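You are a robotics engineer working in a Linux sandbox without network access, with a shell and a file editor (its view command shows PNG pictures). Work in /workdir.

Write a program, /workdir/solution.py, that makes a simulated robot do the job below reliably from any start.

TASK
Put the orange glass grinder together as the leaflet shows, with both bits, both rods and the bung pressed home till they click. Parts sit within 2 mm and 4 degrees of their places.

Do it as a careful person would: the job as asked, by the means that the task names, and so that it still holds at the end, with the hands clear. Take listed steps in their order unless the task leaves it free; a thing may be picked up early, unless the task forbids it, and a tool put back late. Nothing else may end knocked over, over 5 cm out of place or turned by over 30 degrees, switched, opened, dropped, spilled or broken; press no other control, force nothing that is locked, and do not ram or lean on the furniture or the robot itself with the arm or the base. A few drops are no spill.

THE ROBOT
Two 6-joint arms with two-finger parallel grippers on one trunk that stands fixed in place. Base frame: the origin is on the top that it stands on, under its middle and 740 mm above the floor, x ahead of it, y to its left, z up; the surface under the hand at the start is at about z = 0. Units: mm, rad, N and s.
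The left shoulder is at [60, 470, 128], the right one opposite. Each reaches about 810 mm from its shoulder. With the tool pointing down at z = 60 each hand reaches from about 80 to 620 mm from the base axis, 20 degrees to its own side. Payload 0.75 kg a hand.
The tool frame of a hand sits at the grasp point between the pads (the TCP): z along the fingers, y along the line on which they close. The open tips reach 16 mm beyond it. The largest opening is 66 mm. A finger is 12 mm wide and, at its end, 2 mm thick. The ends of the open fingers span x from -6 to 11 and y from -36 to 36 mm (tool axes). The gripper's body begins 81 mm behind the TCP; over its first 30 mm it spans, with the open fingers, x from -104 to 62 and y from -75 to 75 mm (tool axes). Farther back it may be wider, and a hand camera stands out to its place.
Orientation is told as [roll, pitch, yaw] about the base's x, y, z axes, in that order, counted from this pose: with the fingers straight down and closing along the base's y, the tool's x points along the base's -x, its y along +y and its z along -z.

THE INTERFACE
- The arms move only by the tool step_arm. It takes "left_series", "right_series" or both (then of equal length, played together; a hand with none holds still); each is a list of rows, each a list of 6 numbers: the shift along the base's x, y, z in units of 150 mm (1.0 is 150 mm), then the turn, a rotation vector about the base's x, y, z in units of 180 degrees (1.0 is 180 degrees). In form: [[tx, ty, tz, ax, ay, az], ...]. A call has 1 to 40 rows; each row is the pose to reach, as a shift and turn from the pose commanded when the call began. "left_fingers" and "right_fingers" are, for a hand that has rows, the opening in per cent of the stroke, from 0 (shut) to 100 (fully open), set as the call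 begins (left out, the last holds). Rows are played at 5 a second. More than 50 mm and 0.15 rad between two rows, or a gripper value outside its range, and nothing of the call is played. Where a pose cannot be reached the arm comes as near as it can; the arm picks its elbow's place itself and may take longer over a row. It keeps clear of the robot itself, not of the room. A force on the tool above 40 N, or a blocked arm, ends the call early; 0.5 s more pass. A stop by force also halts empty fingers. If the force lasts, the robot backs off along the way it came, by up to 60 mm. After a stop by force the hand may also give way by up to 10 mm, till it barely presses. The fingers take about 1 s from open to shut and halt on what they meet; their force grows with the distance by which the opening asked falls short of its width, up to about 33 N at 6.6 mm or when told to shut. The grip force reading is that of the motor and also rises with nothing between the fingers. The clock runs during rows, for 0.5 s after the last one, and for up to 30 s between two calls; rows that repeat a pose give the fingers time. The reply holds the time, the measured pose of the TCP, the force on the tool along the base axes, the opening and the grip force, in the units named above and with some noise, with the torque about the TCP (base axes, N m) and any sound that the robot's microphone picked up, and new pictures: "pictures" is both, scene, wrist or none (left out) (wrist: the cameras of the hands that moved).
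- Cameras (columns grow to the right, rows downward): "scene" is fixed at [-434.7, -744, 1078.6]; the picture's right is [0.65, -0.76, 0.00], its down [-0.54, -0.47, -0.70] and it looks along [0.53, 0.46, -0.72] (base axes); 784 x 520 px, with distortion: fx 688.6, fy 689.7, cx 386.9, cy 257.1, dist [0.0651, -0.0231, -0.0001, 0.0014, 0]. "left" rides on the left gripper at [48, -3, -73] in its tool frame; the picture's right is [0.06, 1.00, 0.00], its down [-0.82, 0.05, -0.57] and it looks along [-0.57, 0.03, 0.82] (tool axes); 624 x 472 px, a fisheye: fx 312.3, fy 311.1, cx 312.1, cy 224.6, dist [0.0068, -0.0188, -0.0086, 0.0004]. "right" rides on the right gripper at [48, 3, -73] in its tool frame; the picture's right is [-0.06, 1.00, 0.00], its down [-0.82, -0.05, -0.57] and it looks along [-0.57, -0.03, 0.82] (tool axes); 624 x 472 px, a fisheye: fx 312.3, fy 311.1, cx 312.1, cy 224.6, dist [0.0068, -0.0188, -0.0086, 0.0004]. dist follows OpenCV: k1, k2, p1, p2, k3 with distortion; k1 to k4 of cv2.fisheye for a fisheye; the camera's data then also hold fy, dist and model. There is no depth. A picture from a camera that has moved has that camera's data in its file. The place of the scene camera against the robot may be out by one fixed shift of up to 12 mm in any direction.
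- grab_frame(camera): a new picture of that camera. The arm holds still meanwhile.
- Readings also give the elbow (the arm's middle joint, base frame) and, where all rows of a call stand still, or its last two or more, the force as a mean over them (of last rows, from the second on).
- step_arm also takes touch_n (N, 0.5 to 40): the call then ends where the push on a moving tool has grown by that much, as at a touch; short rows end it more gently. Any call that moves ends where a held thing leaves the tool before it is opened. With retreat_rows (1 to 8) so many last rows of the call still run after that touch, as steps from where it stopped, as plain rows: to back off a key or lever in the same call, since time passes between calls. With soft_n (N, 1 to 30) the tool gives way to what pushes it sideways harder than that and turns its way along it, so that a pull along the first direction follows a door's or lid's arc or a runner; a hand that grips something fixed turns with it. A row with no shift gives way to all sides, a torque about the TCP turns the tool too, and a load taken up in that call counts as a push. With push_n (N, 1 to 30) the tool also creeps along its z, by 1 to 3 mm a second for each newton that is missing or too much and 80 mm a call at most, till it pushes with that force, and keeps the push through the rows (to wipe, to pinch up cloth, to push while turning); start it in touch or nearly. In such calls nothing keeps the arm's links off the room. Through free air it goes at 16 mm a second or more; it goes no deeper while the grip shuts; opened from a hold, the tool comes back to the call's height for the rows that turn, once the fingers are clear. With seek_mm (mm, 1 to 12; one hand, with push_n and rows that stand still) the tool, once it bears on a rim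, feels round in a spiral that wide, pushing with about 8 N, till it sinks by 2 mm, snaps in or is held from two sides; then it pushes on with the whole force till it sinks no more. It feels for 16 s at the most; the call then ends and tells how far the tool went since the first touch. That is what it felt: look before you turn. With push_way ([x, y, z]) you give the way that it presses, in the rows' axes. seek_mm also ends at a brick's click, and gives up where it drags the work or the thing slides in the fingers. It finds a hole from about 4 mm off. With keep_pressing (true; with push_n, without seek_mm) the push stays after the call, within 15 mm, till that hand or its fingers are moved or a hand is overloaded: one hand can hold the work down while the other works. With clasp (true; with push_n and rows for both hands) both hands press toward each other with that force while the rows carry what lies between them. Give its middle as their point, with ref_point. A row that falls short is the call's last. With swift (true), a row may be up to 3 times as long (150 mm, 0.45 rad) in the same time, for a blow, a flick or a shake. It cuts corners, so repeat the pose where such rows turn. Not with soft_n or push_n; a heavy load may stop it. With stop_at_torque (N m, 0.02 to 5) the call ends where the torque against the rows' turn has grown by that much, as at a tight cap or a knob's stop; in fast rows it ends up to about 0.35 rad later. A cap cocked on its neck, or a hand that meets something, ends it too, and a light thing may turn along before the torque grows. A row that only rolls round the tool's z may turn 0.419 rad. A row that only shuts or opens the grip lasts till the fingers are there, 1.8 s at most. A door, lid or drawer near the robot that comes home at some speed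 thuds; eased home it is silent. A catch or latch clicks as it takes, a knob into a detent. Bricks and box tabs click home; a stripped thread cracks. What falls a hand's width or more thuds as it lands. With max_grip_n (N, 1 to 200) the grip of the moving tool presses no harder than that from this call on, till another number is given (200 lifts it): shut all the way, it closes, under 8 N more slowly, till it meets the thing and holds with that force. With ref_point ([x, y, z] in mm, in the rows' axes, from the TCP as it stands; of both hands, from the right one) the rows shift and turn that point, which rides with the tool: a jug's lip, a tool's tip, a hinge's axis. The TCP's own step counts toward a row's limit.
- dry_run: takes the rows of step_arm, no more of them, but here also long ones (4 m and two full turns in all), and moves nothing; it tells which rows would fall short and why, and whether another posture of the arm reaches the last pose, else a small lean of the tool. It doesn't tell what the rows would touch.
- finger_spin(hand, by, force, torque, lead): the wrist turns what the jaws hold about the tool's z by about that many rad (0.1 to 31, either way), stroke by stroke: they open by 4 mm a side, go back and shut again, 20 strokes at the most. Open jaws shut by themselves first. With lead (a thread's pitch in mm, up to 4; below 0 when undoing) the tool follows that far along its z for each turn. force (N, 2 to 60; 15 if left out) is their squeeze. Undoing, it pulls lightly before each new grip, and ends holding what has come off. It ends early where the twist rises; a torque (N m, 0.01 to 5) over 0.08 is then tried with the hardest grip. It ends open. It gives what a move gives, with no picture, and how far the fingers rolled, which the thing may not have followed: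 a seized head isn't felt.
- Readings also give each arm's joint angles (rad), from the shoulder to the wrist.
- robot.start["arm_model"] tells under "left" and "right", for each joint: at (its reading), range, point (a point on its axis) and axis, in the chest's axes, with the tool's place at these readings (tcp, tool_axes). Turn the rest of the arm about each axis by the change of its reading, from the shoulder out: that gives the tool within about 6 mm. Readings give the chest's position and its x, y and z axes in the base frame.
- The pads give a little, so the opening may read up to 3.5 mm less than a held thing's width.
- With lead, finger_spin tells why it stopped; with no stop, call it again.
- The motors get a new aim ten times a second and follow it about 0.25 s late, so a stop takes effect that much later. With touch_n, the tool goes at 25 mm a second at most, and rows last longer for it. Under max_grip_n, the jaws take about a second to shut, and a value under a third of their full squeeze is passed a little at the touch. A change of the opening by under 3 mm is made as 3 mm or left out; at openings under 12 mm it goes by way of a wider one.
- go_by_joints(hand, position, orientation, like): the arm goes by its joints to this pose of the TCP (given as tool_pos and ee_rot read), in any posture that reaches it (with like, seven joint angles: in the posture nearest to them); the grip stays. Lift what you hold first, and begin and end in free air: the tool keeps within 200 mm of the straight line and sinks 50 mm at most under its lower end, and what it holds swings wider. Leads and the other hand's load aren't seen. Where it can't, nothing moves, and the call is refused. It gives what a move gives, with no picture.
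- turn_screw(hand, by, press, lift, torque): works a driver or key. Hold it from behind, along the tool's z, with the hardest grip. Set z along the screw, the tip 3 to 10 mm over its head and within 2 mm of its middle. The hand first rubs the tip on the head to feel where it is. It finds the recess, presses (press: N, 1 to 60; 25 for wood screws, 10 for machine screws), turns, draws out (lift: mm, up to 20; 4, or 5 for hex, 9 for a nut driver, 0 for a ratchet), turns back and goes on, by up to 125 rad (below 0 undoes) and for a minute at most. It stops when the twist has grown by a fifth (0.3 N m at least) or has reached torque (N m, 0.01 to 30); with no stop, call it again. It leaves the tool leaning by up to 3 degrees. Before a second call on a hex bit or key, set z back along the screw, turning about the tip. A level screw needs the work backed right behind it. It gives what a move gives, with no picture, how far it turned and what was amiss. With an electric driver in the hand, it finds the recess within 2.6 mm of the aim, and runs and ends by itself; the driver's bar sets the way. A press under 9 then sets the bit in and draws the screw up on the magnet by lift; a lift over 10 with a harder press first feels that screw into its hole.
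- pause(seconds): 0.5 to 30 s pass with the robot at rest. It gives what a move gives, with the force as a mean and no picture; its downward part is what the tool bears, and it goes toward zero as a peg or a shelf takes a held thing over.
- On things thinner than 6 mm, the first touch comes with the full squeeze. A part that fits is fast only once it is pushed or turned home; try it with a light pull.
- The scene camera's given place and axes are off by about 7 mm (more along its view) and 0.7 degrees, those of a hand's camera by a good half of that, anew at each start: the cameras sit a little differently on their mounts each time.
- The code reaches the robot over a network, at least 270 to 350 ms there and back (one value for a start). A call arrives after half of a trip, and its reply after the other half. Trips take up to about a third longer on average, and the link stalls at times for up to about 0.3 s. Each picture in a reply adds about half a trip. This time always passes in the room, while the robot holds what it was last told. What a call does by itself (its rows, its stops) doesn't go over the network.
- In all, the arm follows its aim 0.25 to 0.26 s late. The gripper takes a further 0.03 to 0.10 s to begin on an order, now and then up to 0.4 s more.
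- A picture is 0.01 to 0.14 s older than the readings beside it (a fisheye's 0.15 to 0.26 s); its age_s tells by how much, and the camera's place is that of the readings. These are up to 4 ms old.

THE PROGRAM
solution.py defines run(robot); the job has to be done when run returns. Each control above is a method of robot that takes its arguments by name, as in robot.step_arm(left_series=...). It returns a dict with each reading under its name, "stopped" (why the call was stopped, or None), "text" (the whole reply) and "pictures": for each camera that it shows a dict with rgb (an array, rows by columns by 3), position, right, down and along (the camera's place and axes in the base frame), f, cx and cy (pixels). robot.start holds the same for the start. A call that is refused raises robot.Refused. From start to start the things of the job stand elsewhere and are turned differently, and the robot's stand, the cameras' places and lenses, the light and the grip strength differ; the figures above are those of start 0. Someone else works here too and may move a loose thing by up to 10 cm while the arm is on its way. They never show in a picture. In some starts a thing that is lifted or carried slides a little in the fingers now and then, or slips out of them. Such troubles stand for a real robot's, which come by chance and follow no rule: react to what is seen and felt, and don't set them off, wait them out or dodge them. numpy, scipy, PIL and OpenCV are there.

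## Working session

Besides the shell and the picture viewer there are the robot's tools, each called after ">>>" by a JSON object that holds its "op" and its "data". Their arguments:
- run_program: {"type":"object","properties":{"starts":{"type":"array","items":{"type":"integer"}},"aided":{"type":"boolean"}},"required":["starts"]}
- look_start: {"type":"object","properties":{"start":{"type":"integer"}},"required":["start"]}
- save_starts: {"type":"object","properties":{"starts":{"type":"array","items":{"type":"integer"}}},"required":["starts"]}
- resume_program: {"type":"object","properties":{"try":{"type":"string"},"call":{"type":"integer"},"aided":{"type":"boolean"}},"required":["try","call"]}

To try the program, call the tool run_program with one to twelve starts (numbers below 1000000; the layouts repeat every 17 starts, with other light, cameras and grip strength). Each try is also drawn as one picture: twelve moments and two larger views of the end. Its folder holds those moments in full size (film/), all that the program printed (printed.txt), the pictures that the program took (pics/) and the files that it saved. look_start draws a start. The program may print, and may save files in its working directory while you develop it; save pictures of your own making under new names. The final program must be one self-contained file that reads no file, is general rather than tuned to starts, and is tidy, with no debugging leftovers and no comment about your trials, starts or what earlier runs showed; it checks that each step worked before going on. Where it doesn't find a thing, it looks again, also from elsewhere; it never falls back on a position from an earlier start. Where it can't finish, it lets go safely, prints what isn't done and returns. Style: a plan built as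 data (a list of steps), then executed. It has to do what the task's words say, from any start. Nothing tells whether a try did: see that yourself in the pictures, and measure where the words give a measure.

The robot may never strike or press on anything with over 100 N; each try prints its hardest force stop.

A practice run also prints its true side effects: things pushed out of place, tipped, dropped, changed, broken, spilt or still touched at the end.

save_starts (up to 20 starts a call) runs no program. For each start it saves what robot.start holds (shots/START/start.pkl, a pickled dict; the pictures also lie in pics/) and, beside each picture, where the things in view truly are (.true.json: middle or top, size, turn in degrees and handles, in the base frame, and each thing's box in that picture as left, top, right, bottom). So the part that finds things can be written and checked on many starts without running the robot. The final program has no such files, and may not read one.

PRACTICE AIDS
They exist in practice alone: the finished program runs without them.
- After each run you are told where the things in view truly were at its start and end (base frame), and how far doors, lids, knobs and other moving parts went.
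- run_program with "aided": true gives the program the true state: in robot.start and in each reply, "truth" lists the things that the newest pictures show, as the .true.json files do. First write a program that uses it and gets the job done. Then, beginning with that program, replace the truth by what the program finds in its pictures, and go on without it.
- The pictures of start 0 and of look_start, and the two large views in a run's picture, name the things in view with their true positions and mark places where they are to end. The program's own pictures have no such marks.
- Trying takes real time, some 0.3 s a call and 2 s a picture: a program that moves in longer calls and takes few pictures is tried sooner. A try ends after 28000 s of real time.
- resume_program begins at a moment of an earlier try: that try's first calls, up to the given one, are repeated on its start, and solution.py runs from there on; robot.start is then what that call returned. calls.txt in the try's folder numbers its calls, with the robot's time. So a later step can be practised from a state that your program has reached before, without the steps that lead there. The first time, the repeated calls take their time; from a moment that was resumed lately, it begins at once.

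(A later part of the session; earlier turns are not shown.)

```bash
cd /workdir; ls; ls dev runs; cat dev/p00_head.py dev/p10_shape.py
```

```text
dev
pics
runs
shots
solution.py
start0
tmp
dev:
an1.py
core.py
e1.py
e2.py
e3.py
e4.py
fing.pkl
fing0.py
fing1.py
fing2.py
fing3.py
kcal.py
kcal2.py
kin.py
kobs.pkl
lib0.py
meas0.py
meas1.py
p00_head.py
p10_shape.py
p20_picture.py
p30_hand.py
view.py

runs:
002_start1
003_start1
004_start1
005_start1
006_start13
006_start2
import itertools

import cv2
import numpy as np
from scipy.ndimage import gaussian_filter1d
from scipy.spatial.transform import Rotation

DEG = np.pi / 180
EX, EY, EZ = np.eye(3)


# ------------------------------------------------------------------ geometry

def turn(vector):
    """Rotation matrix of a rotation vector."""
    return cv2.Rodrigues(np.asarray(vector, float))[0]


def frame(position=(0, 0, 0), rotation=None):
    T = np.eye(4)
    T[:3, 3] = position
    if rotation is not None:
        T[:3, :3] = rotation
    return T


def inverse(T):
    return frame(-T[:3, :3].T @ T[:3, 3], T[:3, :3].T)


def apply(T, points):
    return np.asarray(points, float) @ T[:3, :3].T + T[:3, 3]


def nudge(T, d):
    """T shifted by d[:3] and turned by d[3:], both in its own axes."""
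    return T @ frame(d[:3], turn(d[3:]))


def offset(A, B):
    """The d for which nudge(A, d) is B."""
    T = inverse(A) @ B
    return np.r_[T[:3, 3], Rotation.from_matrix(T[:3, :3]).as_rotvec()]


def skew(v):
    return np.array([[0, -v[2], v[1]], [v[2], 0, -v[0]], [-v[1], v[0], 0.0]])


def carry(T):
    """Matrix that turns a nudge of a frame into the nudge of a frame riding on it at T."""
    R = T[:3, :3].T
    return np.block([[R, -R @ skew(T[:3, 3])], [np.zeros((3, 3)), R]])


def unit(v):
    v = np.asarray(v, float)
    return v / np.maximum(np.linalg.norm(v, axis=-1, keepdims=True), 1e-12)


def angle_between(a, b):
    return float(np.arccos(np.clip(unit(a) @ unit(b), -1, 1)))


def spread(*sigmas):
    """Covariance of a pose from three sigmas in mm and three in degrees."""
    return np.diag(np.square(np.array(sigmas) * [1, 1, 1, DEG, DEG, DEG]))


# ------------------------------------------------------------------ shapes

COLOURS = dict(table=(78, 120, 116), orange=(180, 85, 45), white=(200, 192, 180), black=(48, 46, 45),
               grey=(125, 120, 112), red=(140, 25, 25), yellow=(190, 160, 50), brass=(150, 110, 35),
               steel=(115, 110, 108), wood=(160, 128, 78), hole=(30, 20, 15))
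DARK = 15.0


def tone(colour):
    return np.log(np.asarray(COLOURS[colour], float) + DARK)


class Shape:
    """A rigid thing made of boxes and upright cylinders, with sample points on its edges."""

    def __init__(self, pitch):
        self.pitch = pitch
        self.boxes, self.posts, self.limbs = [], [], []
        self.points, self.tangents, self.inward = np.zeros((3, 0, 3))
        self.trust = np.zeros(0)

    def edge(self, points, tangents, trust, inward=(0, 0, 0)):
        self.points = np.vstack([self.points, points])
        self.tangents = np.vstack([self.tangents, np.broadcast_to(tangents, points.shape)])
        self.inward = np.vstack([self.inward, np.broadcast_to(inward, points.shape)])
        self.trust = np.r_[self.trust, np.full(len(points), float(trust))]

    def stations(self, length):
        n = max(1, int(length / self.pitch + 0.43))
        return (np.arange(n) + 0.5) / n

    def line(self, a, b, trust=1.0):
        a, b = np.array(a, float), np.array(b, float)
        self.edge(a + np.outer(self.stations(np.linalg.norm(b - a)), b - a), unit(b - a), trust)

    def ring(self, x, y, z, r, trust=1.0):
        a = 2 * np.pi * self.stations(2 * np.pi * r * max(1, self.pitch / 1.5))
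        c, s = np.cos(a), np.sin(a)
        self.edge(np.c_[x + r * c, y + r * s, z + 0 * a], np.c_[-s, c, 0 * a], trust)

    def box(self, xs, ys, zs, colour, trust=1.0, foot=0.0):
        xs, ys = sorted(xs), sorted(ys)
        self.boxes.append(np.r_[xs[0], ys[0], zs[0], xs[1], ys[1], zs[1], tone(colour)])
        corners = [(xs[0], ys[0]), (xs[1], ys[0]), (xs[1], ys[1]), (xs[0], ys[1])]
        for a, b in zip(corners, corners[1:] + corners[:1]):
            if trust:
                self.line(a + (zs[1],), b + (zs[1],), trust)
                self.line(a + (zs[0],), a + (zs[1],), trust)
            if foot:
                self.line(a + (zs[0],), b + (zs[0],), foot)

    def post(self, x, y, r, zs, colour, trust=1.0, foot=0.0, side=None):
        self.posts.append(np.r_[x, y, r, zs, tone(colour)])
        side = trust if side is None else side
        if trust:
            self.ring(x, y, zs[1], r, trust)
        if foot:
            self.ring(x, y, zs[0], r, foot)
        if side:
            for s in self.stations((zs[1] - zs[0]) * max(1, self.pitch / 1.5)):
                self.limbs.append((x, y, zs[0] + s * (zs[1] - zs[0]), r, side))

    def hole(self, x, y, r, z, colour="hole", trust=1.0):
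        self.post(x, y, r, (z - 0.3, z + 0.01), colour, trust, side=0)

    def spot(self, x, y, z, half, trust):
        """A dark square printed on a light top."""
        for way in (EX, EY, -EX, -EY):
            self.edge(np.array([[x, y, z]]) + half * way, np.cross(EZ, way), trust, -way)

    def samples(self, eye):
        """Edge points as seen from eye: places, tangents, the way into printed squares, weights."""
        points, tangents, inward, trust = [self.points], [self.tangents], [self.inward], [self.trust]
        if self.limbs:
            limbs = np.array(self.limbs)
            to_eye = eye[:2] - limbs[:, :2]
            ratio = limbs[:, 3] / np.maximum(np.linalg.norm(to_eye, axis=1), 1e-6)
            for sign in (1, -1):
                a = np.arctan2(to_eye[:, 1], to_eye[:, 0]) + sign * np.arccos(np.minimum(ratio, 1))
                points.append(limbs[:, :3] + limbs[:, 3:4] * np.c_[np.cos(a), np.sin(a), 0 * a])
                tangents.append(np.tile(EZ, (len(a), 1)))
                inward.append(np.zeros((len(a), 3)))
                trust.append(limbs[:, 4] * (ratio < 0.6))
        return [np.concatenate(v) for v in (points, tangents, inward, trust)]

    def cast(self, eye, rays, shrink=0.0):
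        """First hits of rays from eye: distances, normals, tones."""
        n = len(rays)
        rays = np.where(np.abs(rays) < 1e-9, 1e-9, rays)
        best, normal, tones = np.full(n, np.inf), np.zeros((n, 3)), np.zeros((n, 3))
        for b in self.boxes:
            t0, t1 = (b[:3] + shrink - eye) / rays, (b[3:6] - shrink - eye) / rays
            near = np.minimum(t0, t1)
            t = near.max(1)
            hit = (t < np.maximum(t0, t1).min(1)) & (t > 0) & (t < best)
            best[hit], tones[hit] = t[hit], b[6:]
            normal[hit] = -np.sign(rays[hit]) * (near[hit] == t[hit, None])
        flat = np.sum(rays[:, :2] ** 2, 1)
        for p in self.posts:
            o = eye[:2] - p[:2]
            mid = -(rays[:, :2] @ o) / flat
            square = mid ** 2 - (o @ o - (p[2] - shrink) ** 2) / flat
            half = np.sqrt(np.maximum(square, 0))
            t0, t1 = (p[3] + shrink - eye[2]) / rays[:, 2], (p[4] - shrink - eye[2]) / rays[:, 2]
            t = np.maximum(mid - half, np.minimum(t0, t1))
            hit = (square > 0) & (t < np.minimum(mid + half, np.maximum(t0, t1))) & (t > 0) & (t < best)
            best[hit], tones[hit] = t[hit], p[5:]
            wall = np.c_[(o + t[hit, None] * rays[hit, :2]) / p[2], np.zeros(hit.sum())]
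            normal[hit] = np.where((t == mid - half)[hit, None], wall, -np.sign(rays[hit, 2:]) * EZ)
        return best, normal, tones


def cast_all(bodies, rays, shrink=0.0):
    """First hits of camera rays on (shape, pose in the camera) pairs; also which body was hit."""
    n = len(rays)
    best, normal, tones, which = np.full(n, np.inf), np.zeros((n, 3)), np.zeros((n, 3)), np.full(n, -1)
    for i, (shape, T) in enumerate(bodies):
        t, nrm, col = shape.cast(inverse(T)[:3, 3], rays @ T[:3, :3], shrink)
        hit = t < best
        best[hit], normal[hit], tones[hit], which[hit] = t[hit], nrm[hit] @ T[:3, :3].T, col[hit], i
    return best, normal, tones, which
```

```bash
cd /workdir; cat dev/p20_picture.py dev/p30_hand.py dev/core.py
```

```text
# ------------------------------------------------------------------ pictures

class Picture:
    """One camera picture with its lens; `clear` marks the pixels that show the room."""

    def __init__(self, data):
        self.rgb = np.asarray(data["rgb"]).astype(np.float32)
        self.focal = np.array([data["f"], data.get("fy", data["f"])])
        self.centre = np.array([data["cx"], data["cy"]])
        self.dist = np.array(data.get("dist", [0, 0, 0, 0, 0]), float)
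        self.fisheye = data.get("model") == "fisheye"
        axes = np.array([data["right"], data["down"], data["along"]], float).T
        self.read = frame(data["position"], Rotation.from_matrix(axes).as_matrix())
        rows, columns = self.rgb.shape[:2]
        self.clear = np.zeros((rows, columns), np.uint8)
        self.clear[3:-3, 3:-3] = 1
        if self.fisheye:
            v, u = np.mgrid[:rows, :columns]
            self.clear[np.hypot(u - self.centre[0], v - self.centre[1]) > 0.98 * self.focal[0]] = 0

    def bend(self, t):
        k, s = self.dist, t * t
        if self.fisheye:
            return t * (1 + s * (k[0] + s * (k[1] + s * (k[2] + s * k[3]))))
        return t * (1 + s * (k[0] + s * k[1]))

    def project(self, P):
        r = np.maximum(np.hypot(P[..., 0], P[..., 1]), 1e-9)
        t = np.minimum(np.arctan2(r, P[..., 2]), 1.5 if self.fisheye else 0.9)
        return P[..., :2] * (self.bend(t if self.fisheye else np.tan(t)) / r)[..., None] * self.focal + self.centre

    def rays(self, pixels):
        m = (np.asarray(pixels, float) - self.centre) / self.focal
        r = np.maximum(np.linalg.norm(m, axis=-1, keepdims=True), 1e-9)
        t = np.minimum(r, 1.4)
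        for _ in range(6):
            t = np.minimum(t + r - self.bend(t), 1.5)
        t = t if self.fisheye else np.arctan(t)
        return np.concatenate([m / r * np.sin(t), np.cos(t)], -1)

    def shows(self, pixels):
        rows, columns = self.clear.shape
        u = np.clip(np.rint(pixels[..., 0]), 0, columns - 1).astype(int)
        v = np.clip(np.rint(pixels[..., 1]), 0, rows - 1).astype(int)
        return self.clear[v, u] > 0

    def colours(self, pixels):
        pixels = pixels.astype(np.float32)
        return cv2.remap(self.rgb, pixels[..., 0], pixels[..., 1], cv2.INTER_CUBIC, borderMode=cv2.BORDER_REPLICATE)


class Outline:
    """The edges of a body that a picture should show, and the edges found near them."""

    WEIGH = np.eye(3) - 0.4 / 3

    def __init__(self, picture, shape, T, others, up):
        self.picture = picture
        points, tangents, inward, trust = shape.samples(inverse(T)[:3, 3])
        P = apply(T, points)
        pixels = picture.project(P)
        along = (picture.project(P + 0.1 * tangents @ T[:3, :3].T) - pixels) / 0.1
        normals = unit(along) @ np.array([[0, 1], [-1, 0]])
        index = np.flatnonzero((trust > 0) & picture.shows(pixels))
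        bodies = [(shape, T)] + others
        depth = cast_all(bodies, unit(P[index]), 0.2)[0]
        index = index[depth > np.linalg.norm(P[index], axis=1) - 0.3]
        sides = []
        for sign in (-1, 1):
            t, normal, tones, _ = cast_all(bodies, picture.rays(pixels[index] + sign * 1.3 * normals[index]))
            tones = tones + np.log(0.6 + 0.4 * np.clip(normal @ up, -0.3, 1))[:, None]
            tones[np.isinf(t)] = tone("table")
            sides.append((np.minimum(t, 1e4), tones))
        change = sides[1][1] - sides[0][1]
        into = picture.project(P[index] + inward[index] @ T[:3, :3].T) - pixels[index]
        into = np.sum(into * normals[index], 1)
        printed = np.any(inward[index] != 0, axis=1)
        change[printed] = np.outer(np.sign(into[printed]), tone("grey") - tone("white"))
        change = change @ self.WEIGH
        size = np.linalg.norm(change, axis=1)
        apart = np.abs(sides[1][0] - sides[0][0]) > 0.03 * sides[0][0]
        keep = np.where(printed, np.abs(into) > 0.6, (size > 0.08) | apart)
        self.index = index = index[keep]
        self.points, self.normals, self.pixels = points[index], normals[index], pixels[index]
        self.way = unit(change[keep]) * (size[keep] > 0.08)[:, None]
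        self.size = size[keep]
        length = np.linalg.norm(along[index], axis=1) * min(shape.pitch, 3.0)
        self.weight = trust[index] * np.minimum(1, length / 4) * np.clip(self.size / 0.4, 0.3, 1)
        self.slopes = self.derivative(T)

    def derivative(self, T):
        """Pixels that each point moves across its edge for a nudge of the body."""
        P = apply(T, self.points)
        moves = [self.picture.project(P + 0.05 * T[:3, k]) - self.picture.project(P - 0.05 * T[:3, k]) for k in range(3)]
        shift = np.stack([np.sum(m * self.normals, 1) for m in moves], 1) / 0.1
        return np.c_[shift, np.cross(self.points, shift)]

    def search(self, reach, count=4):
        """Keeps the best edges within reach pixels of each point: their offsets and strengths."""
        steps = np.arange(-np.ceil(reach) - 3, np.ceil(reach) + 3.1, 0.5)
        spots = self.pixels[:, None] + steps[:, None] * self.normals[:, None]
        along = (self.normals @ np.array([[0, -1], [1, 0]]))[:, None]
        profile = sum(self.picture.colours(spots + k * along) for k in (-1.1, 0, 1.1)) / 3
        slope = gaussian_filter1d(profile, 1.3, axis=1, order=1) * 2
        level = np.maximum(gaussian_filter1d(profile, 4, axis=1), 0) + DARK
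        relative = (slope / level) @ self.WEIGH
        signed = np.einsum("nsc,nc->ns", relative, self.way)
        whole = np.linalg.norm(relative, axis=2)
        strength = np.maximum(signed, 0) / np.maximum(whole, 1e-6)
        strength = np.where(self.size[:, None] > 0.08, 0.25 + 0.75 * strength ** 2, 0.6)
        strength *= whole ** 2 / (whole ** 2 + (0.025 + 0.04 * self.size[:, None]) ** 2)
        sharp = np.linalg.norm(slope, axis=2)
        a, b, c = sharp[:, :-2], sharp[:, 1:-1], sharp[:, 2:]
        peak = (b > a) & (b >= c) & self.picture.shows(spots[:, 1:-1]) & (np.abs(steps[1:-1]) <= reach)
        where = steps[1:-1] + 0.25 * (a - c) / np.minimum(a - 2 * b + c, -1e-6)
        strength = strength[:, 1:-1] * peak
        best = np.argsort(-strength, axis=1)[:, :count]
        self.found = np.take_along_axis(where, best, 1)
        self.strength = np.take_along_axis(strength, best, 1)

    def match(self, moved, sigma):
        """For points moved by so many pixels: the gap to the best edge, and how well it agrees."""
        gaps = self.found - moved[..., None]
        merit = self.strength * np.exp(-0.5 * (gaps / sigma) ** 2)
        best = merit.argmax(-1)[..., None]
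        return np.take_along_axis(gaps, best, -1)[..., 0], np.take_along_axis(merit, best, -1)[..., 0]


class Fit:
    """A body's pose in the camera, fitted to a picture from a guess with that covariance.

    `info` and `pull` are the normal equations of the picture alone, for a nudge of `pose`;
    `score` is the share of the expected edges that was found, `support` their amount.
    """

    NOISE = 0.55

    def __init__(self, picture, shape, guess, covariance, others=(), up=-EZ, seed=0):
        self.pose, self.score, self.support = guess, 0.0, 0.0
        self.info, self.pull = np.zeros((6, 6)), np.zeros(6)
        prior = np.linalg.inv(covariance)
        for stage, sigma in enumerate((1.6, 1.1, 0.7, 0.6)):
            self.outline = o = Outline(picture, shape, self.pose, list(others), up)
            if o.weight.sum() < 4:
                self.score = self.support = 0.0
                return
            d = np.zeros(6)
            if stage == 0:
                doubt = np.sqrt(np.percentile(np.einsum("ni,ij,nj->n", o.slopes, covariance, o.slopes), 85))
                o.search(np.clip(3 * doubt, 4, 45), 4 if doubt < 4 else 7)
                d = self.explore(o, covariance, doubt, np.random.default_rng(seed))
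            else:
                o.search(6 if stage == 1 else 3, 3)
            gone = offset(guess, self.pose)
            for _ in range(6):
                gap, merit = o.match(o.slopes @ d, sigma)
                weighted = o.slopes.T * (o.weight * merit / self.NOISE ** 2)
                self.info, self.pull = weighted @ o.slopes, weighted @ gap
                step = np.linalg.solve(self.info + prior, self.pull - prior @ (gone + d))
                d, self.pull = d + step, self.pull - self.info @ step
            self.pose = nudge(self.pose, d)
        self.gap, self.merit = o.match(o.slopes @ d, 0.9)
        self.support = float(o.weight @ self.merit)
        self.score = self.support / o.weight.sum()

    @staticmethod
    def explore(o, covariance, doubt, rng):
        """The best nudge among many drawn from the covariance and then drawn closer together."""
        if doubt < 0.8:
            return np.zeros(6)
        pick = rng.permutation(len(o.weight))[:260]
        slopes, weight = o.slopes[pick], o.weight[pick] / o.weight[pick].sum()
        grid = np.arange(-60, 60.1, 0.5)
        gaps = o.found[pick, None] - grid[:, None]
        root = np.linalg.cholesky(covariance)
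        draws = 1.3 * rng.standard_normal((2500 if doubt > 2.5 else 500, 6))
        draws[0] = 0
        sigma, scatter = max(1.5, 0.3 * doubt), 0.5
        for stage in range(7):
            table = np.max(o.strength[pick, None] * np.exp(-0.5 * (gaps / sigma) ** 2), axis=2)
            cells = np.clip(np.rint(draws @ (slopes @ root).T * 2 + 120), 0, 240).astype(int)
            value = table[np.arange(len(pick)), cells] @ weight - 0.002 * np.sum(draws ** 2, 1)
            best = draws[np.argsort(-value)[:max(4, 40 >> stage // 2)]]
            draws = np.vstack([best, np.repeat(best, 800 // len(best), 0)])
            draws[len(best):] += scatter * rng.standard_normal((len(draws) - len(best), 6)) * rng.random((len(draws) - len(best), 1))
            sigma, scatter = max(1.1, 0.75 * sigma), 0.7 * scatter
        return root @ best[0]


# ------------------------------------------------------------------ the hand as its camera sees it

# Corners of a finger in tool axes, y counted from the pad: tip (two), back, far edge, knuckle, root.
TIP_NEAR, TIP_FAR, BACK, FAR = (7.9, 0.28, 17.17), (-2.03, -0.12, 16.06), (15.81, 20.29, -25), (-25.61, 6.51, -48)
KNUCKLE = [(17.5, 26, -35), (28, 24, -48), (25.5, 27, -55), (17, 30, -73), (10, 30, -90), (-35, 6, -85), (-29, 7, -56)]


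def finger_points(corners, side, opening):
    return (np.array(corners, float) + [0, opening / 2, 0]) * [1, side, 1]


def finger_shape(opening):
    shape = Shape(1.0)
    for side in (1, -1):
        for a, b, start, end, n, inward in ((TIP_NEAR, TIP_FAR, 0.2, 0.8, 5, side * EY), (TIP_NEAR, BACK, 0.08, 0.8, 30, -EX),
                                            (TIP_FAR, FAR, 0.04, 0.85, 40, side * EY)):
            a, b = finger_points([a, b], side, opening)
            shape.edge(a + np.outer(np.linspace(start, end, n), b - a), unit(b - a), 1.0, inward)
    return shape


def mask_fingers(picture, mount, opening):
    """Takes the fingers and the gripper's body out of the picture's clear area."""
    covered = np.zeros_like(picture.clear)
    for side in (1, -1):
        corners = finger_points([FAR, TIP_FAR, TIP_NEAR, BACK] + KNUCKLE + [FAR], side, opening)
        path = np.concatenate([np.linspace(a, b, 8) for a, b in zip(corners, corners[1:])])
        cv2.fillPoly(covered, [np.rint(picture.project(apply(inverse(mount), path))).astype(np.int32)], 1)
    covered[425:] = 1
    picture.clear[cv2.dilate(covered, cv2.getStructuringElement(cv2.MORPH_ELLIPSE, (7, 7))) > 0] = 0

import glob,json,pickle,os
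_d=os.path.dirname(os.path.abspath(__file__))
for _f in sorted(glob.glob(_d+'/p[0-9][0-9]_*.py')): exec(compile(open(_f).read(),_f,'exec'))
from scipy.optimize import least_squares
np.set_printoptions(precision=2,suppress=True,linewidth=200)
R0=np.diag([-1.,1,-1])
def loadpic(f):
    j=json.load(open(f[:-4]+'.json')); j['rgb']=cv2.imread(f)[:,:,::-1].copy(); return j
def toolT(r,h): return frame(r[h+'_tool_pos'],Rotation.from_euler('xyz',r[h+'_ee_rot']).as_matrix()@R0)
def grid_(ims,n):
    ims=list(ims)
    while len(ims)%n: ims.append(ims[0]*0)
    return np.vstack([np.hstack(ims[i:i+n]) for i in range(0,len(ims),n)])
def draw(pic,fits,sc=2,alpha=1.4):
    im=cv2.resize(cv2.convertScaleAbs(pic.rgb[:,:,::-1],alpha=alpha),None,fx=sc,fy=sc,interpolation=cv2.INTER_CUBIC)
    for f in fits:
        if not hasattr(f,'merit'): continue
        px=pic.project(apply(f.pose,f.outline.points))
        for p,m in zip(px,f.merit):
            q=(p+.5)*sc-.5
            cv2.circle(im,(int(q[0]*8),int(q[1]*8)),8,(0,255,0) if m>.3 else (255,0,255),-1,cv2.LINE_AA,3)
    return im
def gn(res,v,iters=3,h=1e-4,c=2.0):
    v=np.array(v,float)
    for _ in range(iters):
        r=res(v); J=np.array([(res(v+h*e)-r)/h for e in np.eye(len(v))]).T
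        for k in range(3):
            rr=r if k==0 else r+J@d
            w=1/(1+(rr/c)**2) if c else np.ones(len(r))
            H=(J.T*w)@J; d=-np.linalg.solve(H,J.T@(w*r))
        v=v+d
    return v,res(v),np.linalg.inv(H)
```

```bash
cd /workdir; cat dev/meas1.py dev/kin.py dev/lib0.py dev/kcal2.py; head -40 tmp/truth.txt
```

```text
from core import *
import sys
NOM={h:frame([47.6,3*s,-73.1],Rotation.from_matrix(np.array([[-.06*s,-.8167,-.574],[.9982,-.049*s,-.0344*s],[0,-.575,.8181]])).as_matrix()) for h,s in(('right',1),('left',-1))}
def base(p):
    s=Shape(4.0);H=76
    s.box((-85,85),(-95,95),(p['z0'],H),'orange',foot=.3)
    for sx in(1,-1):
        s.box((sx*p['l0'],sx*p['l1']),(p['cy']-p['ll'],p['cy']+p['ll']),(H,H+p['lh']),'orange',foot=.5)
        s.box((-p['ll'],p['ll']),(p['cy']+sx*p['l0'],p['cy']+sx*p['l1']),(H,H+p['lh']),'orange',foot=.5)
        s.hole(sx*p['hx'],p['hy'],p['hr'],H)
    s.post(0,p['sy'],p['r1'],(H,H+p['h1']),'steel',foot=.5)
    s.post(0,p['sy'],p['r2'],(H,p['top']),'steel')
    return s
Pbase=dict(z0=6,l0=69,l1=76,cy=-15,ll=15,lh=6,hx=60,hy=78,hr=5.3,sy=5,r1=6,h1=21.5,r2=4,top=126)
def grid(p):
    s=Shape(3.0);t=p['t'];W=64.5
    s.box((-W,W),(-W,p['y0']),(0,t),'white',foot=.3); s.box((-W,W),(p['y2'],W),(0,t),'white',foot=.3)
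    for sx in(1,-1):
        s.box((sx*p['w1'],sx*W),(p['y0'],p['y1']),(0,t),'white',foot=.3); s.box((sx*p['w2'],sx*W),(p['y1'],p['y2']),(0,t),'white',foot=.3)
        s.box((sx*p['f0'],sx*p['f1']),(-p['fl'],p['fl']),(t,p['ft']),'white')
    s.hole(p['hx'],p['hy'],p['hr'],t,'table')
    for i in range(-6,7):
        for j in range(-6,7):
            if (abs(i)<=1 and 1<=j<=5) or (abs(i)==2 and 3<=j<=5) or (3<=i<=5 and -5<=j<=-4): continue
            s.spot(i*p['pitch']+p['ox'],j*p['pitch']+p['oy'],t+.1,p['half'],.5)
    return s
Pgrid=dict(t=8,y0=10,y1=30.5,y2=44,w1=10,w2=13.3,f0=61.5,f1=64.5,fl=45,ft=23,hx=35,hy=-40,hr=6,pitch=9,half=3,ox=0,oy=0)
def pan(p):
    s=Shape(3.0);W=68;w=p['w'];H=p['H']
    s.box((-W,W),(-W,W),(0,p['fl']),'black',trust=0,foot=.3)
    for sx in(1,-1):
        s.box((sx*w,sx*W),(-W,W),(0,H),'black'); s.box((-W,W),(sx*w,sx*W),(0,H),'black')
        s.box((sx*p['le'],sx*w),(-w,w),(p['fl'],p['lz']),'black',foot=.5)
        s.line((-w,sx*w,p['fl']),(w,sx*w,p['fl']),.5)
    s.post(0,p['ty'],p['tr'],(0,p['th']),'black'); s.hole(0,p['ty'],p['ti'],p['th'])
    return s
Ppan=dict(w=65,H=26,fl=3,le=60,lz=18,ty=20,tr=9,ti=6.7,th=14)
def stand(p):
    s=Shape(3.0);H=p['H']
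    s.box((-170,170),(-30,30),(0,H),'wood',foot=.3); s.hole(p['hx'],0,p['hr'],H)
    for x in(p['r1'],p['r2']):
        s.post(x,0,p['cr'],(H,H+p['ch']),'black',foot=1); s.post(x,0,p['rr'],(H,p['rt']),'steel',trust=.3,side=1)
    for sx in(1,-1):
        s.post(p['c']+sx*p['sx'],0,p['sr'],(H,H+p['sh']),'black',foot=1); s.hole(p['c']+sx*p['sx'],0,p['si'],H+p['sh'])
    s.box((p['c']-p['bl'],p['c']+p['bl']),(-p['bw'],p['bw']),(p['b0'],p['b1']),'black',foot=1)
    return s
Pstand=dict(H=18,hx=140,hr=5.3,r1=40,r2=90,cr=8,ch=10,rr=5,rt=78,c=-80,sx=60,sr=9,sh=32,si=5.6,bl=52,bw=3,b0=114,b1=120)
def sets():
    out=[]
    for st,d in((1,'004_start1'),(2,'006_start2'),(13,'006_start13')):
        S=pickle.load(open(f'../shots/{st}/start.pkl','rb')); M={}
        for h in NOM:
            p=Picture(S['pictures'][h]); M[h]=inverse(Fit(p,finger_shape(66.1),inverse(NOM[h]),spread(3,3,5,.25,.25,.25)).pose)
        th={}
        for c in('scene','left','right'):
            for t in json.load(open(f'../shots/{st}/pics/000_{c}.true.json'))['things']: th[t['name'].split()[-1] if 'bit' not in t['name'] else t['name'].split()[0]]=frame(t['centre'][:2]+[0],turn(EZ*t['yaw']*DEG))
        for tag,h,g,r in pickle.load(open(f'../runs/{d}/log.pkl','rb')):
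            p=Picture(g['pictures'][h]); mask_fingers(p,M[h],r[h+'_grip_width'])
            out.append(dict(st=st,h=h,pic=p,r=r,tool=toolT(r,h),M=M[h],th=th,tag=tag))
    return out
def guess(it,name):
    T=inverse(it['tool']@it['M'])@it['th'][name]; A=carry(inverse(it['tool'])@it['th'][name])
    return T,A@spread(6,6,6,2.5,2.5,2)@A.T+spread(1,1,1,.1,.1,.5)
if __name__=='__main__':
    name=sys.argv[1]; build=globals()[name]; P=dict(globals()['P'+name]); P0=dict(P)
    its=[]
    for it in sets():
        T,C=guess(it,name)
        if np.linalg.norm(T[:3,3])>float(sys.argv[2]) or not it['pic'].shows(it['pic'].project(T[:3,3]))and T[2,3]<100: continue
        up=T[:3,2]
        f=Fit(it['pic'],build(P),T,C,up=up); print(it['st'],it['h'],it['tag'],round(f.score,2),round(f.support),offset(T,f.pose)*[1,1,1,57,57,57])
        if f.score>.35 and f.support>40: it['T']=f.pose; its.append(it)
    its=its[:26]
    keys=list(P)
    for rnd in range(4):
        S=build(P); H=np.zeros((len(keys),)*2); g=np.zeros(len(keys)); fs=[]
        Ss=[build({**P,k:P[k]+1e-4}) for k in keys]
        for it in its:
            f=Fit(it['pic'],S,it['T'],spread(.3,.3,.3,.2,.2,.2),up=it['T'][:3,2]); it['T']=f.pose; o=f.outline; fs.append(f)
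            eye=inverse(f.pose)[:3,3]; p0=it['pic'].project(apply(f.pose,S.samples(eye)[0][o.index]))
            Jp=np.array([np.sum((it['pic'].project(apply(f.pose,s.samples(eye)[0][o.index]))-p0)*o.normals,1)/1e-4 for s in Ss]).T
            gap,mer=o.match(np.sum((p0-o.pixels)*o.normals,1),2 if rnd<2 else 1); w=o.weight*mer/.3**2
            J=o.slopes; A=(J.T*w)@J+1e-6*np.eye(6); B=(J.T*w)@Jp
            H+=(Jp.T*w)@Jp-B.T@np.linalg.solve(A,B); g+=Jp.T@(w*gap)-B.T@np.linalg.solve(A,J.T@(w*gap))
        d=np.linalg.solve(H+np.eye(len(keys))/4,g); sd=np.sqrt(np.diag(np.linalg.inv(H+np.eye(len(keys))/4)))
        for k,x in zip(keys,d): P[k]+=x
        print(np.mean([f.score for f in fs]).round(3),' '.join(f'{k}={P[k]:.2f}({s:.2f})' for k,s in zip(keys,sd)))
    cv2.imwrite('../tmp/a.png',grid_([draw(it['pic'],[f],1.3) for it,f in list(zip(its,fs))[:4]],2))
import numpy as np
from scipy.spatial.transform import Rotation as Rot
R0=np.diag([-1.,1,-1])
IDX=[0,1,3,4,5,6]
class Kin:
    def __init__(s,m,chest=(0.2,0,128.1)):
        s.q0=np.array(m['at'])[IDX]; s.pt=np.array(m['point'])[IDX]+np.array(chest); s.ax=np.array(m['axis'])[IDX]
        s.ax/=np.linalg.norm(s.ax,axis=1)[:,None]
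        s.p=np.array(m['tcp'])+np.array(chest); s.R=Rot.from_matrix(np.array(m['tool_axes']).T).as_matrix()
    def fk(s,q):
        R=np.eye(3);t=np.zeros(3);A=[];P=[]
        for i in range(6):
            A.append(R@s.ax[i]);P.append(R@s.pt[i]+t)
            Ri=Rot.from_rotvec(s.ax[i]*(q[i]-s.q0[i])).as_matrix()
            t=t+R@(s.pt[i]-Ri@s.pt[i]);R=R@Ri
        p=R@s.p+t
        A=np.array(A);P=np.array(P)
        return p,R@s.R,np.vstack([np.cross(A,p-P).T,A.T]),P,A
    def ik(s,p,R,q):
        q=np.array(q,float)
        for i in range(20):
            a,b,J,_,_=s.fk(q)
            e=np.r_[p-a,Rot.from_matrix(R@b.T).as_rotvec()]
            q+=np.linalg.solve(J,e)
            if np.abs(e).max()<1e-6: break
        return q
def rd(r,h):
    return np.array(r[h+'_tool_pos']),Rot.from_euler('xyz',r[h+'_ee_rot']).as_matrix()@R0,np.array(r[h+'_joint angles'])[IDX]
import numpy as np, cv2, pickle, time, os
from scipy.spatial.transform import Rotation as Rot
R0=np.diag([-1.,1,-1])
def rz(a): return Rot.from_euler('z',a).as_matrix()
def ry(a): return Rot.from_euler('y',a).as_matrix()
def rx(a): return Rot.from_euler('x',a).as_matrix()
D=np.pi/180
class Bot:
    def __init__(s,robot):
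        s.r=robot; s.last=robot.start; s.log=[]
    def pose(s,h):
        return np.array(s.last[h+'_tool_pos'],float), Rot.from_euler('xyz',s.last[h+'_ee_rot']).as_matrix()@R0
    def step(s,**k):
        s.last=s.r.step_arm(**k)
        if s.last['stopped']: print('STOP',s.last['stopped'])
        return s.last
    def move(s,h,p=None,R=None,step=25,ang=0.12,hold=1,fingers=None,**k):
        p0,Rc=s.pose(h)
        d=np.zeros(3) if p is None else np.array(p,float)-p0
        w=np.zeros(3) if R is None else Rot.from_matrix(R@Rc.T).as_rotvec()
        n=int(max(1,np.ceil(np.linalg.norm(d)/step),np.ceil(np.linalg.norm(w)/ang)))
        n=min(n,40-hold)
        rows=[list(np.r_[d/150,w/np.pi]*min(1,(i+1)/n)) for i in range(n+hold)]
        k[h+'_series']=[[float(x) for x in r] for r in rows]
        if fingers is not None: k[h+'_fingers']=fingers
        return s.step(**k)
    def shot(s,cam,tag=''):
        r=s.r.grab_frame(camera=cam)
        s.log.append((tag,cam,r,s.last))
        return r
    def save(s,name='log.pkl'):
        pickle.dump(s.log,open(name,'wb'))
from core import *
from kin import Kin,IDX
obs=pickle.load(open('kobs.pkl','rb'))
def chain(K,q,E):
    T=np.eye(4)
    for i in range(6):
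        T=T@frame(K.pt[i])@frame(E[i,:3],turn(E[i,3:]))@frame(rotation=turn(K.ax[i]*(q[i]-K.q0[i])))@frame(-K.pt[i])
    return T@frame(K.p,K.R)
for st in(2,13):
  S=pickle.load(open(f'../shots/{st}/start.pkl','rb'))
  for h in('right','left'):
    ob=[o for o in obs if o['st']==st and o['h']==h and o['tag'] not in('fing75','fing50','fing30','fing12','fing0')]
    K=Kin(S['arm_model'][h],S['chest position'])
    qz=np.array([0,0,np.pi/2,0,0,0]); K.p,K.R,_,K.pt,K.ax=K.fk(qz); K.q0=qz
    for o in ob:
        o['q']=np.array(o['r'][h+'_joint angles'])[IDX]; o['q']=K.ik(o['tool'][:3,3],o['tool'][:3,:3],o['q'])
    for mode in('off','harm','geo','both'):
        def errs(v):
            out=[]
            for o in ob:
                q=o['q']; dq=v[:6]+v[6:12]*(np.sin(q)-np.sin(ob[1]['q']))+v[26:32]*(np.cos(q)-np.cos(ob[1]['q']))
                T=chain(K,q+dq,v[32:68].reshape(6,6))
                W=nudge(o['W'],[*v[18:20],v[24],0,0,v[20]] if o['name']=='base' else [*v[21:23],v[25],0,0,v[23]])
                Tm=W@inverse(o['T'])@inverse(nudge(o['M'],v[12:18]))
                d=offset(T,Tm); A=carry(inverse(W)@T); C=A@np.linalg.inv(o['info'])@A.T+spread(.3,.3,.3,.06,.06,.06)
                out.append((d,np.linalg.cholesky(np.linalg.inv(C)).T@d,T))
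            return out
        hm=.02 if mode in('harm','both') else 1e-6; ge=1 if mode in('geo','both') else 1e-5
        sig=np.r_[[.05]*6,[hm]*6,[.7,.7,.7,.005,.005,.005],[.4,.4,.006]*2,3,3,[hm]*6,ge*np.tile([2,2,2,.02,.02,.02],6)]
        v,r,C=gn(lambda v: np.concatenate([e[1] for e in errs(v)]+[v/sig]),np.zeros(68),3,1e-6,c=3)
        E=np.array([e[0] for e in errs(v)])*[1,1,1,57.3,57.3,57.3]
        print(st,h,len(ob),mode,'rms',np.sqrt((E**2).mean(0)),'chi',r.std().round(2),'off',v[:6]*57.3,'z',v[24:26],'mount',v[12:15])
        if mode=='harm': print('    ',v[6:12]*57,v[26:32]*57)
        if mode=='geo': print(v[32:68].reshape(6,6)*[1,1,1,57,57,57])
0
    draining stand (429.0, 171.0, 16.0) [340.0, 60.0, 32.0] -90.0 0
    filler bung (366.0, -235.0, 10.0) [22.0, 22.0, 19.0] -137.0 0
    grinder leaflet (548.0, -292.0, 133.0) [420.0, 193.0, 265.0] -95.0 0
    grinder motor base (259.0, -94.0, 63.0) [170.0, 190.0, 126.0] -96.0 0
    grinder water pan (176.0, 179.0, 13.0) [136.0, 136.0, 26.0] 2.0 0
    grinder work grid (166.0, -284.0, 12.0) [129.0, 129.0, 23.0] 79.0 0
    large grinding bit (225.0, -410.0, 11.0) [19.0, 19.0, 22.0] 141.0 0
    shield rod (430.0, 81.0, 42.0) [16.0, 16.0, 75.0] -90.0 0
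    shield rod (430.0, 131.0, 42.0) [16.0, 16.0, 75.0] -90.0 0
    small grinding bit (273.0, -271.0, 15.0) [14.0, 14.0, 29.0] -64.0 0
    splash shield (429.0, 251.0, 69.0) [138.0, 18.0, 102.0] -90.0 0
    wick sponge (285.0, -490.0, 23.0) [26.0, 13.0, 46.0] 141.0 0
1
    draining stand (378.0, 267.0, 16.0) [340.0, 60.0, 32.0] -71.0 0
    filler bung (397.0, -46.0, 10.0) [22.0, 22.0, 19.0] 143.0 0
    grinder leaflet (569.0, -228.0, 133.0) [420.0, 193.0, 265.0] -78.0 0
    grinder motor base (244.0, -48.0, 63.0) [170.0, 190.0, 126.0] -155.0 0
    grinder water pan (117.0, 228.0, 13.0) [136.0, 136.0, 26.0] -27.0 0
    grinder work grid (111.0, -276.0, 12.0) [129.0, 129.0, 23.0] 76.0 0
    large grinding bit (274.0, -390.0, 11.0) [19.0, 19.0, 22.0] -95.0 0
    shield rod (391.0, 229.0, 42.0) [16.0, 16.0, 75.0] -71.0 0
    shield rod (407.0, 182.0, 42.0) [16.0, 16.0, 75.0] -71.0 0
    small grinding bit (387.0, -225.0, 15.0) [14.0, 14.0, 29.0] -29.0 0
    splash shield (352.0, 343.0, 69.0) [138.0, 18.0, 102.0] -71.0 0
    wick sponge (277.0, -201.0, 23.0) [26.0, 13.0, 46.0] 143.0 0
2
    draining stand (352.0, 240.0, 16.0) [340.0, 60.0, 32.0] -84.0 0
    filler bung (99.0, 83.0, 10.0) [22.0, 22.0, 19.0] 7.0 0
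    grinder leaflet (550.0, -119.0, 133.0) [420.0, 193.0, 265.0] -93.0 0
    grinder motor base (194.0, -37.0, 63.0) [170.0, 190.0, 126.0] -91.0 0
    grinder water pan (144.0, 277.0, 13.0) [136.0, 136.0, 26.0] -91.0 0
    grinder work grid (139.0, -283.0, 12.0) [129.0, 129.0, 23.0] -20.0 0
    large grinding bit (381.0, -130.0, 11.0) [19.0, 19.0, 22.0] -25.0 0
    shield rod (356.0, 200.0, 42.0) [16.0, 16.0, 75.0] -84.0 0
    shield rod (361.0, 150.0, 42.0) [16.0, 16.0, 75.0] -84.0 0
    small grinding bit (313.0, -421.0, 15.0) [14.0, 14.0, 29.0] 36.0 0
    splash shield (343.0, 319.0, 69.0) [138.0, 18.0, 102.0] -84.0 0
    wick sponge (283.0, -161.0, 23.0) [26.0, 13.0, 46.0] -172.0 0
3
```

```bash
cd /workdir; ls start0/pics pics runs/006_start2 runs/006_start2/* | head -80; cat shots/0/pics/000_scene.true.json | head -c 3000; cat dev/e4.py
```

```text
runs/006_start2/calls.txt
runs/006_start2/film.png
runs/006_start2/log.pkl
runs/006_start2/printed.txt
runs/006_start2/solution.py

pics:

runs/006_start2:
calls.txt
film
film.png
log.pkl
pics
printed.txt
solution.py

runs/006_start2/film:
00_0s.png
01_12s.png
02_24s.png
03_35s.png
04_47s.png
05_61s.png
06_78s.png
07_92s.png
08_102s.png
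09_118s.png
10_134s.png
11_150s.png

runs/006_start2/pics:
000_left.json
000_left.png
000_right.json
000_right.png
000_scene.json
000_scene.png
005_right.json
005_right.png
008_right.json
008_right.png
010_right.json
010_right.png
013_right.json
013_right.png
015_right.json
015_right.png
018_right.json
018_right.png
022_right.json
022_right.png
024_right.json
024_right.png
027_right.json
027_right.png
029_right.json
029_right.png
032_right.json
032_right.png
034_right.json
034_right.png
037_right.json
037_right.png
039_right.json
039_right.png
042_right.json
042_right.png
044_right.json
044_right.png
047_right.json
047_right.png
049_right.json
049_right.png
052_right.json
052_right.png
054_right.json
054_right.png
057_right.json
057_right.png
{"time_s": 0.0, "things": [{"name": "grinder motor base", "centre": [259.0, -94.0, 63.0], "size": [170.0, 190.0, 126.0], "yaw": -96.0, "tilt": 0, "foot_top_z": [0.0, 126.0], "box": [307, 214, 433, 326]}, {"name": "grinder water pan", "centre": [176.0, 179.0, 13.0], "size": [136.0, 136.0, 26.0], "yaw": 2.0, "tilt": 0, "foot_top_z": [0.0, 26.0], "box": [208, 205, 298, 275]}, {"name": "grinder work grid", "centre": [166.0, -284.0, 12.0], "size": [129.0, 129.0, 23.0], "yaw": 79.0, "tilt": 0, "foot_top_z": [0.0, 23.0], "box": [366, 317, 458, 398]}, {"name": "wick sponge", "centre": [285.0, -490.0, 23.0], "size": [26.0, 13.0, 46.0], "yaw": 141.0, "tilt": 0, "foot_top_z": [0.0, 46.0], "box": [533, 357, 552, 379]}, {"name": "splash shield", "centre": [429.0, 251.0, 69.0], "size": [138.0, 18.0, 102.0], "yaw": -90.0, "tilt": 0, "foot_top_z": [18.0, 120.0], "box": [288, 125, 332, 180]}, {"name": "large grinding bit", "centre": [225.0, -410.0, 11.0], "size": [19.0, 19.0, 22.0], "yaw": 141.0, "tilt": 0, "foot_top_z": [0.0, 22.0], "box": [484, 361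, 493, 377]}, {"name": "small grinding bit", "centre": [273.0, -271.0, 15.0], "size": [14.0, 14.0, 29.0], "yaw": -64.0, "tilt": 0, "foot_top_z": [0.0, 29.0], "box": [438, 309, 446, 322]}, {"name": "filler bung", "centre": [366.0, -235.0, 10.0], "size": [22.0, 22.0, 19.0], "yaw": -137.0, "tilt": 0, "foot_top_z": [0.0, 19.0]}, {"name": "shield rod", "centre": [430.0, 131.0, 42.0], "size": [16.0, 16.0, 75.0], "yaw": -90.0, "tilt": 0, "foot_top_z": [4.0, 79.0], "box": [343, 167, 351, 190]}, {"name": "shield rod", "centre": [430.0, 81.0, 42.0], "size": [16.0, 16.0, 75.0], "yaw": -90.0, "tilt": 0, "foot_top_z": [4.0, 79.0], "box": [360, 176, 367, 199]}, {"name": "grinder leaflet", "centre": [548.0, -292.0, 133.0], "size": [420.0, 193.0, 265.0], "yaw": -95.0, "tilt": 0, "foot_top_z": [0.0, 265.0], "box": [426, 94, 663, 326]}, {"name": "draining stand", "centre": [429.0, 171.0, 16.0], "size": [340.0, 60.0, 32.0], "yaw": -90.0, "tilt": 0, "foot_top_z": [0.0, 32.0], "box": [276, 150, 397, 221]}]}def run(robot):
    b=Bot(robot)
    th=robot.start['truth']
    def get(n): return [t for t in th if n in t['name']][0]
    camoff=np.array([48,3,-73.])
    rng=np.random.default_rng(1)
    def look(h,P,dist,yaw,pitch,roll,tag,down=22):
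        R=rz(yaw*D)@ry(-pitch*D)@rx(roll*D)@R0
        d=R@np.array([-np.sin(down*D),0,np.cos(down*D)])
        p=np.array(P,float)-d*dist-R@camoff
        p[2]=max(p[2],175)
        r=b.move(h,p,R,hold=2,step=45,ang=0.14)
        print(tag,np.round(p),r[h+'_tool_pos'],r[h+'_ee_rot'],r[h+'_joint angles'])
        b.shot(h,tag)
    b.move('left',[300,330,260])
    b.move('right',[230,-420,150],hold=2)
    for o in (100,75,50,30,12,0):
        r=b.move('right',fingers=o,hold=6); print(r['right_grip_width'],r['right_finger_force']); b.shot('right','fing%d'%o)
    b.move('right',[250,-350,250],fingers=100)
    c=np.array(get('base')['centre']);c[2]=76
    for h,s in (('right',1),('left',-1)):
        for yaw,pitch,roll,dist in ((0,0,0,180),(0,-20,0,260),(60,0,0,180),(60,25,0,220),(60,45,0,220),(120,0,0,180),(170,0,0,200),(170,0,25,200),(110,15,30,230),(20,0,25,200),(-40,0,0,180),(-70,0,20,200),(-70,0,0,260),(0,0,0,180)):
            look(h,c,dist,yaw*s,pitch,roll*s,'base')
        c2=np.array(get('grid' if h=='right' else 'pan')['centre'])
        for yaw,pitch,roll,dist in ((0,0,0,240),(60,0,0,240),(60,-20,0,240),(120,0,0,240),(30,10,20,240)):
            look(h,c2,dist,yaw*s,pitch,roll*s,'part')
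        b.move(h,[250,-380*s,280],R0,step=45)
    b.save()
```

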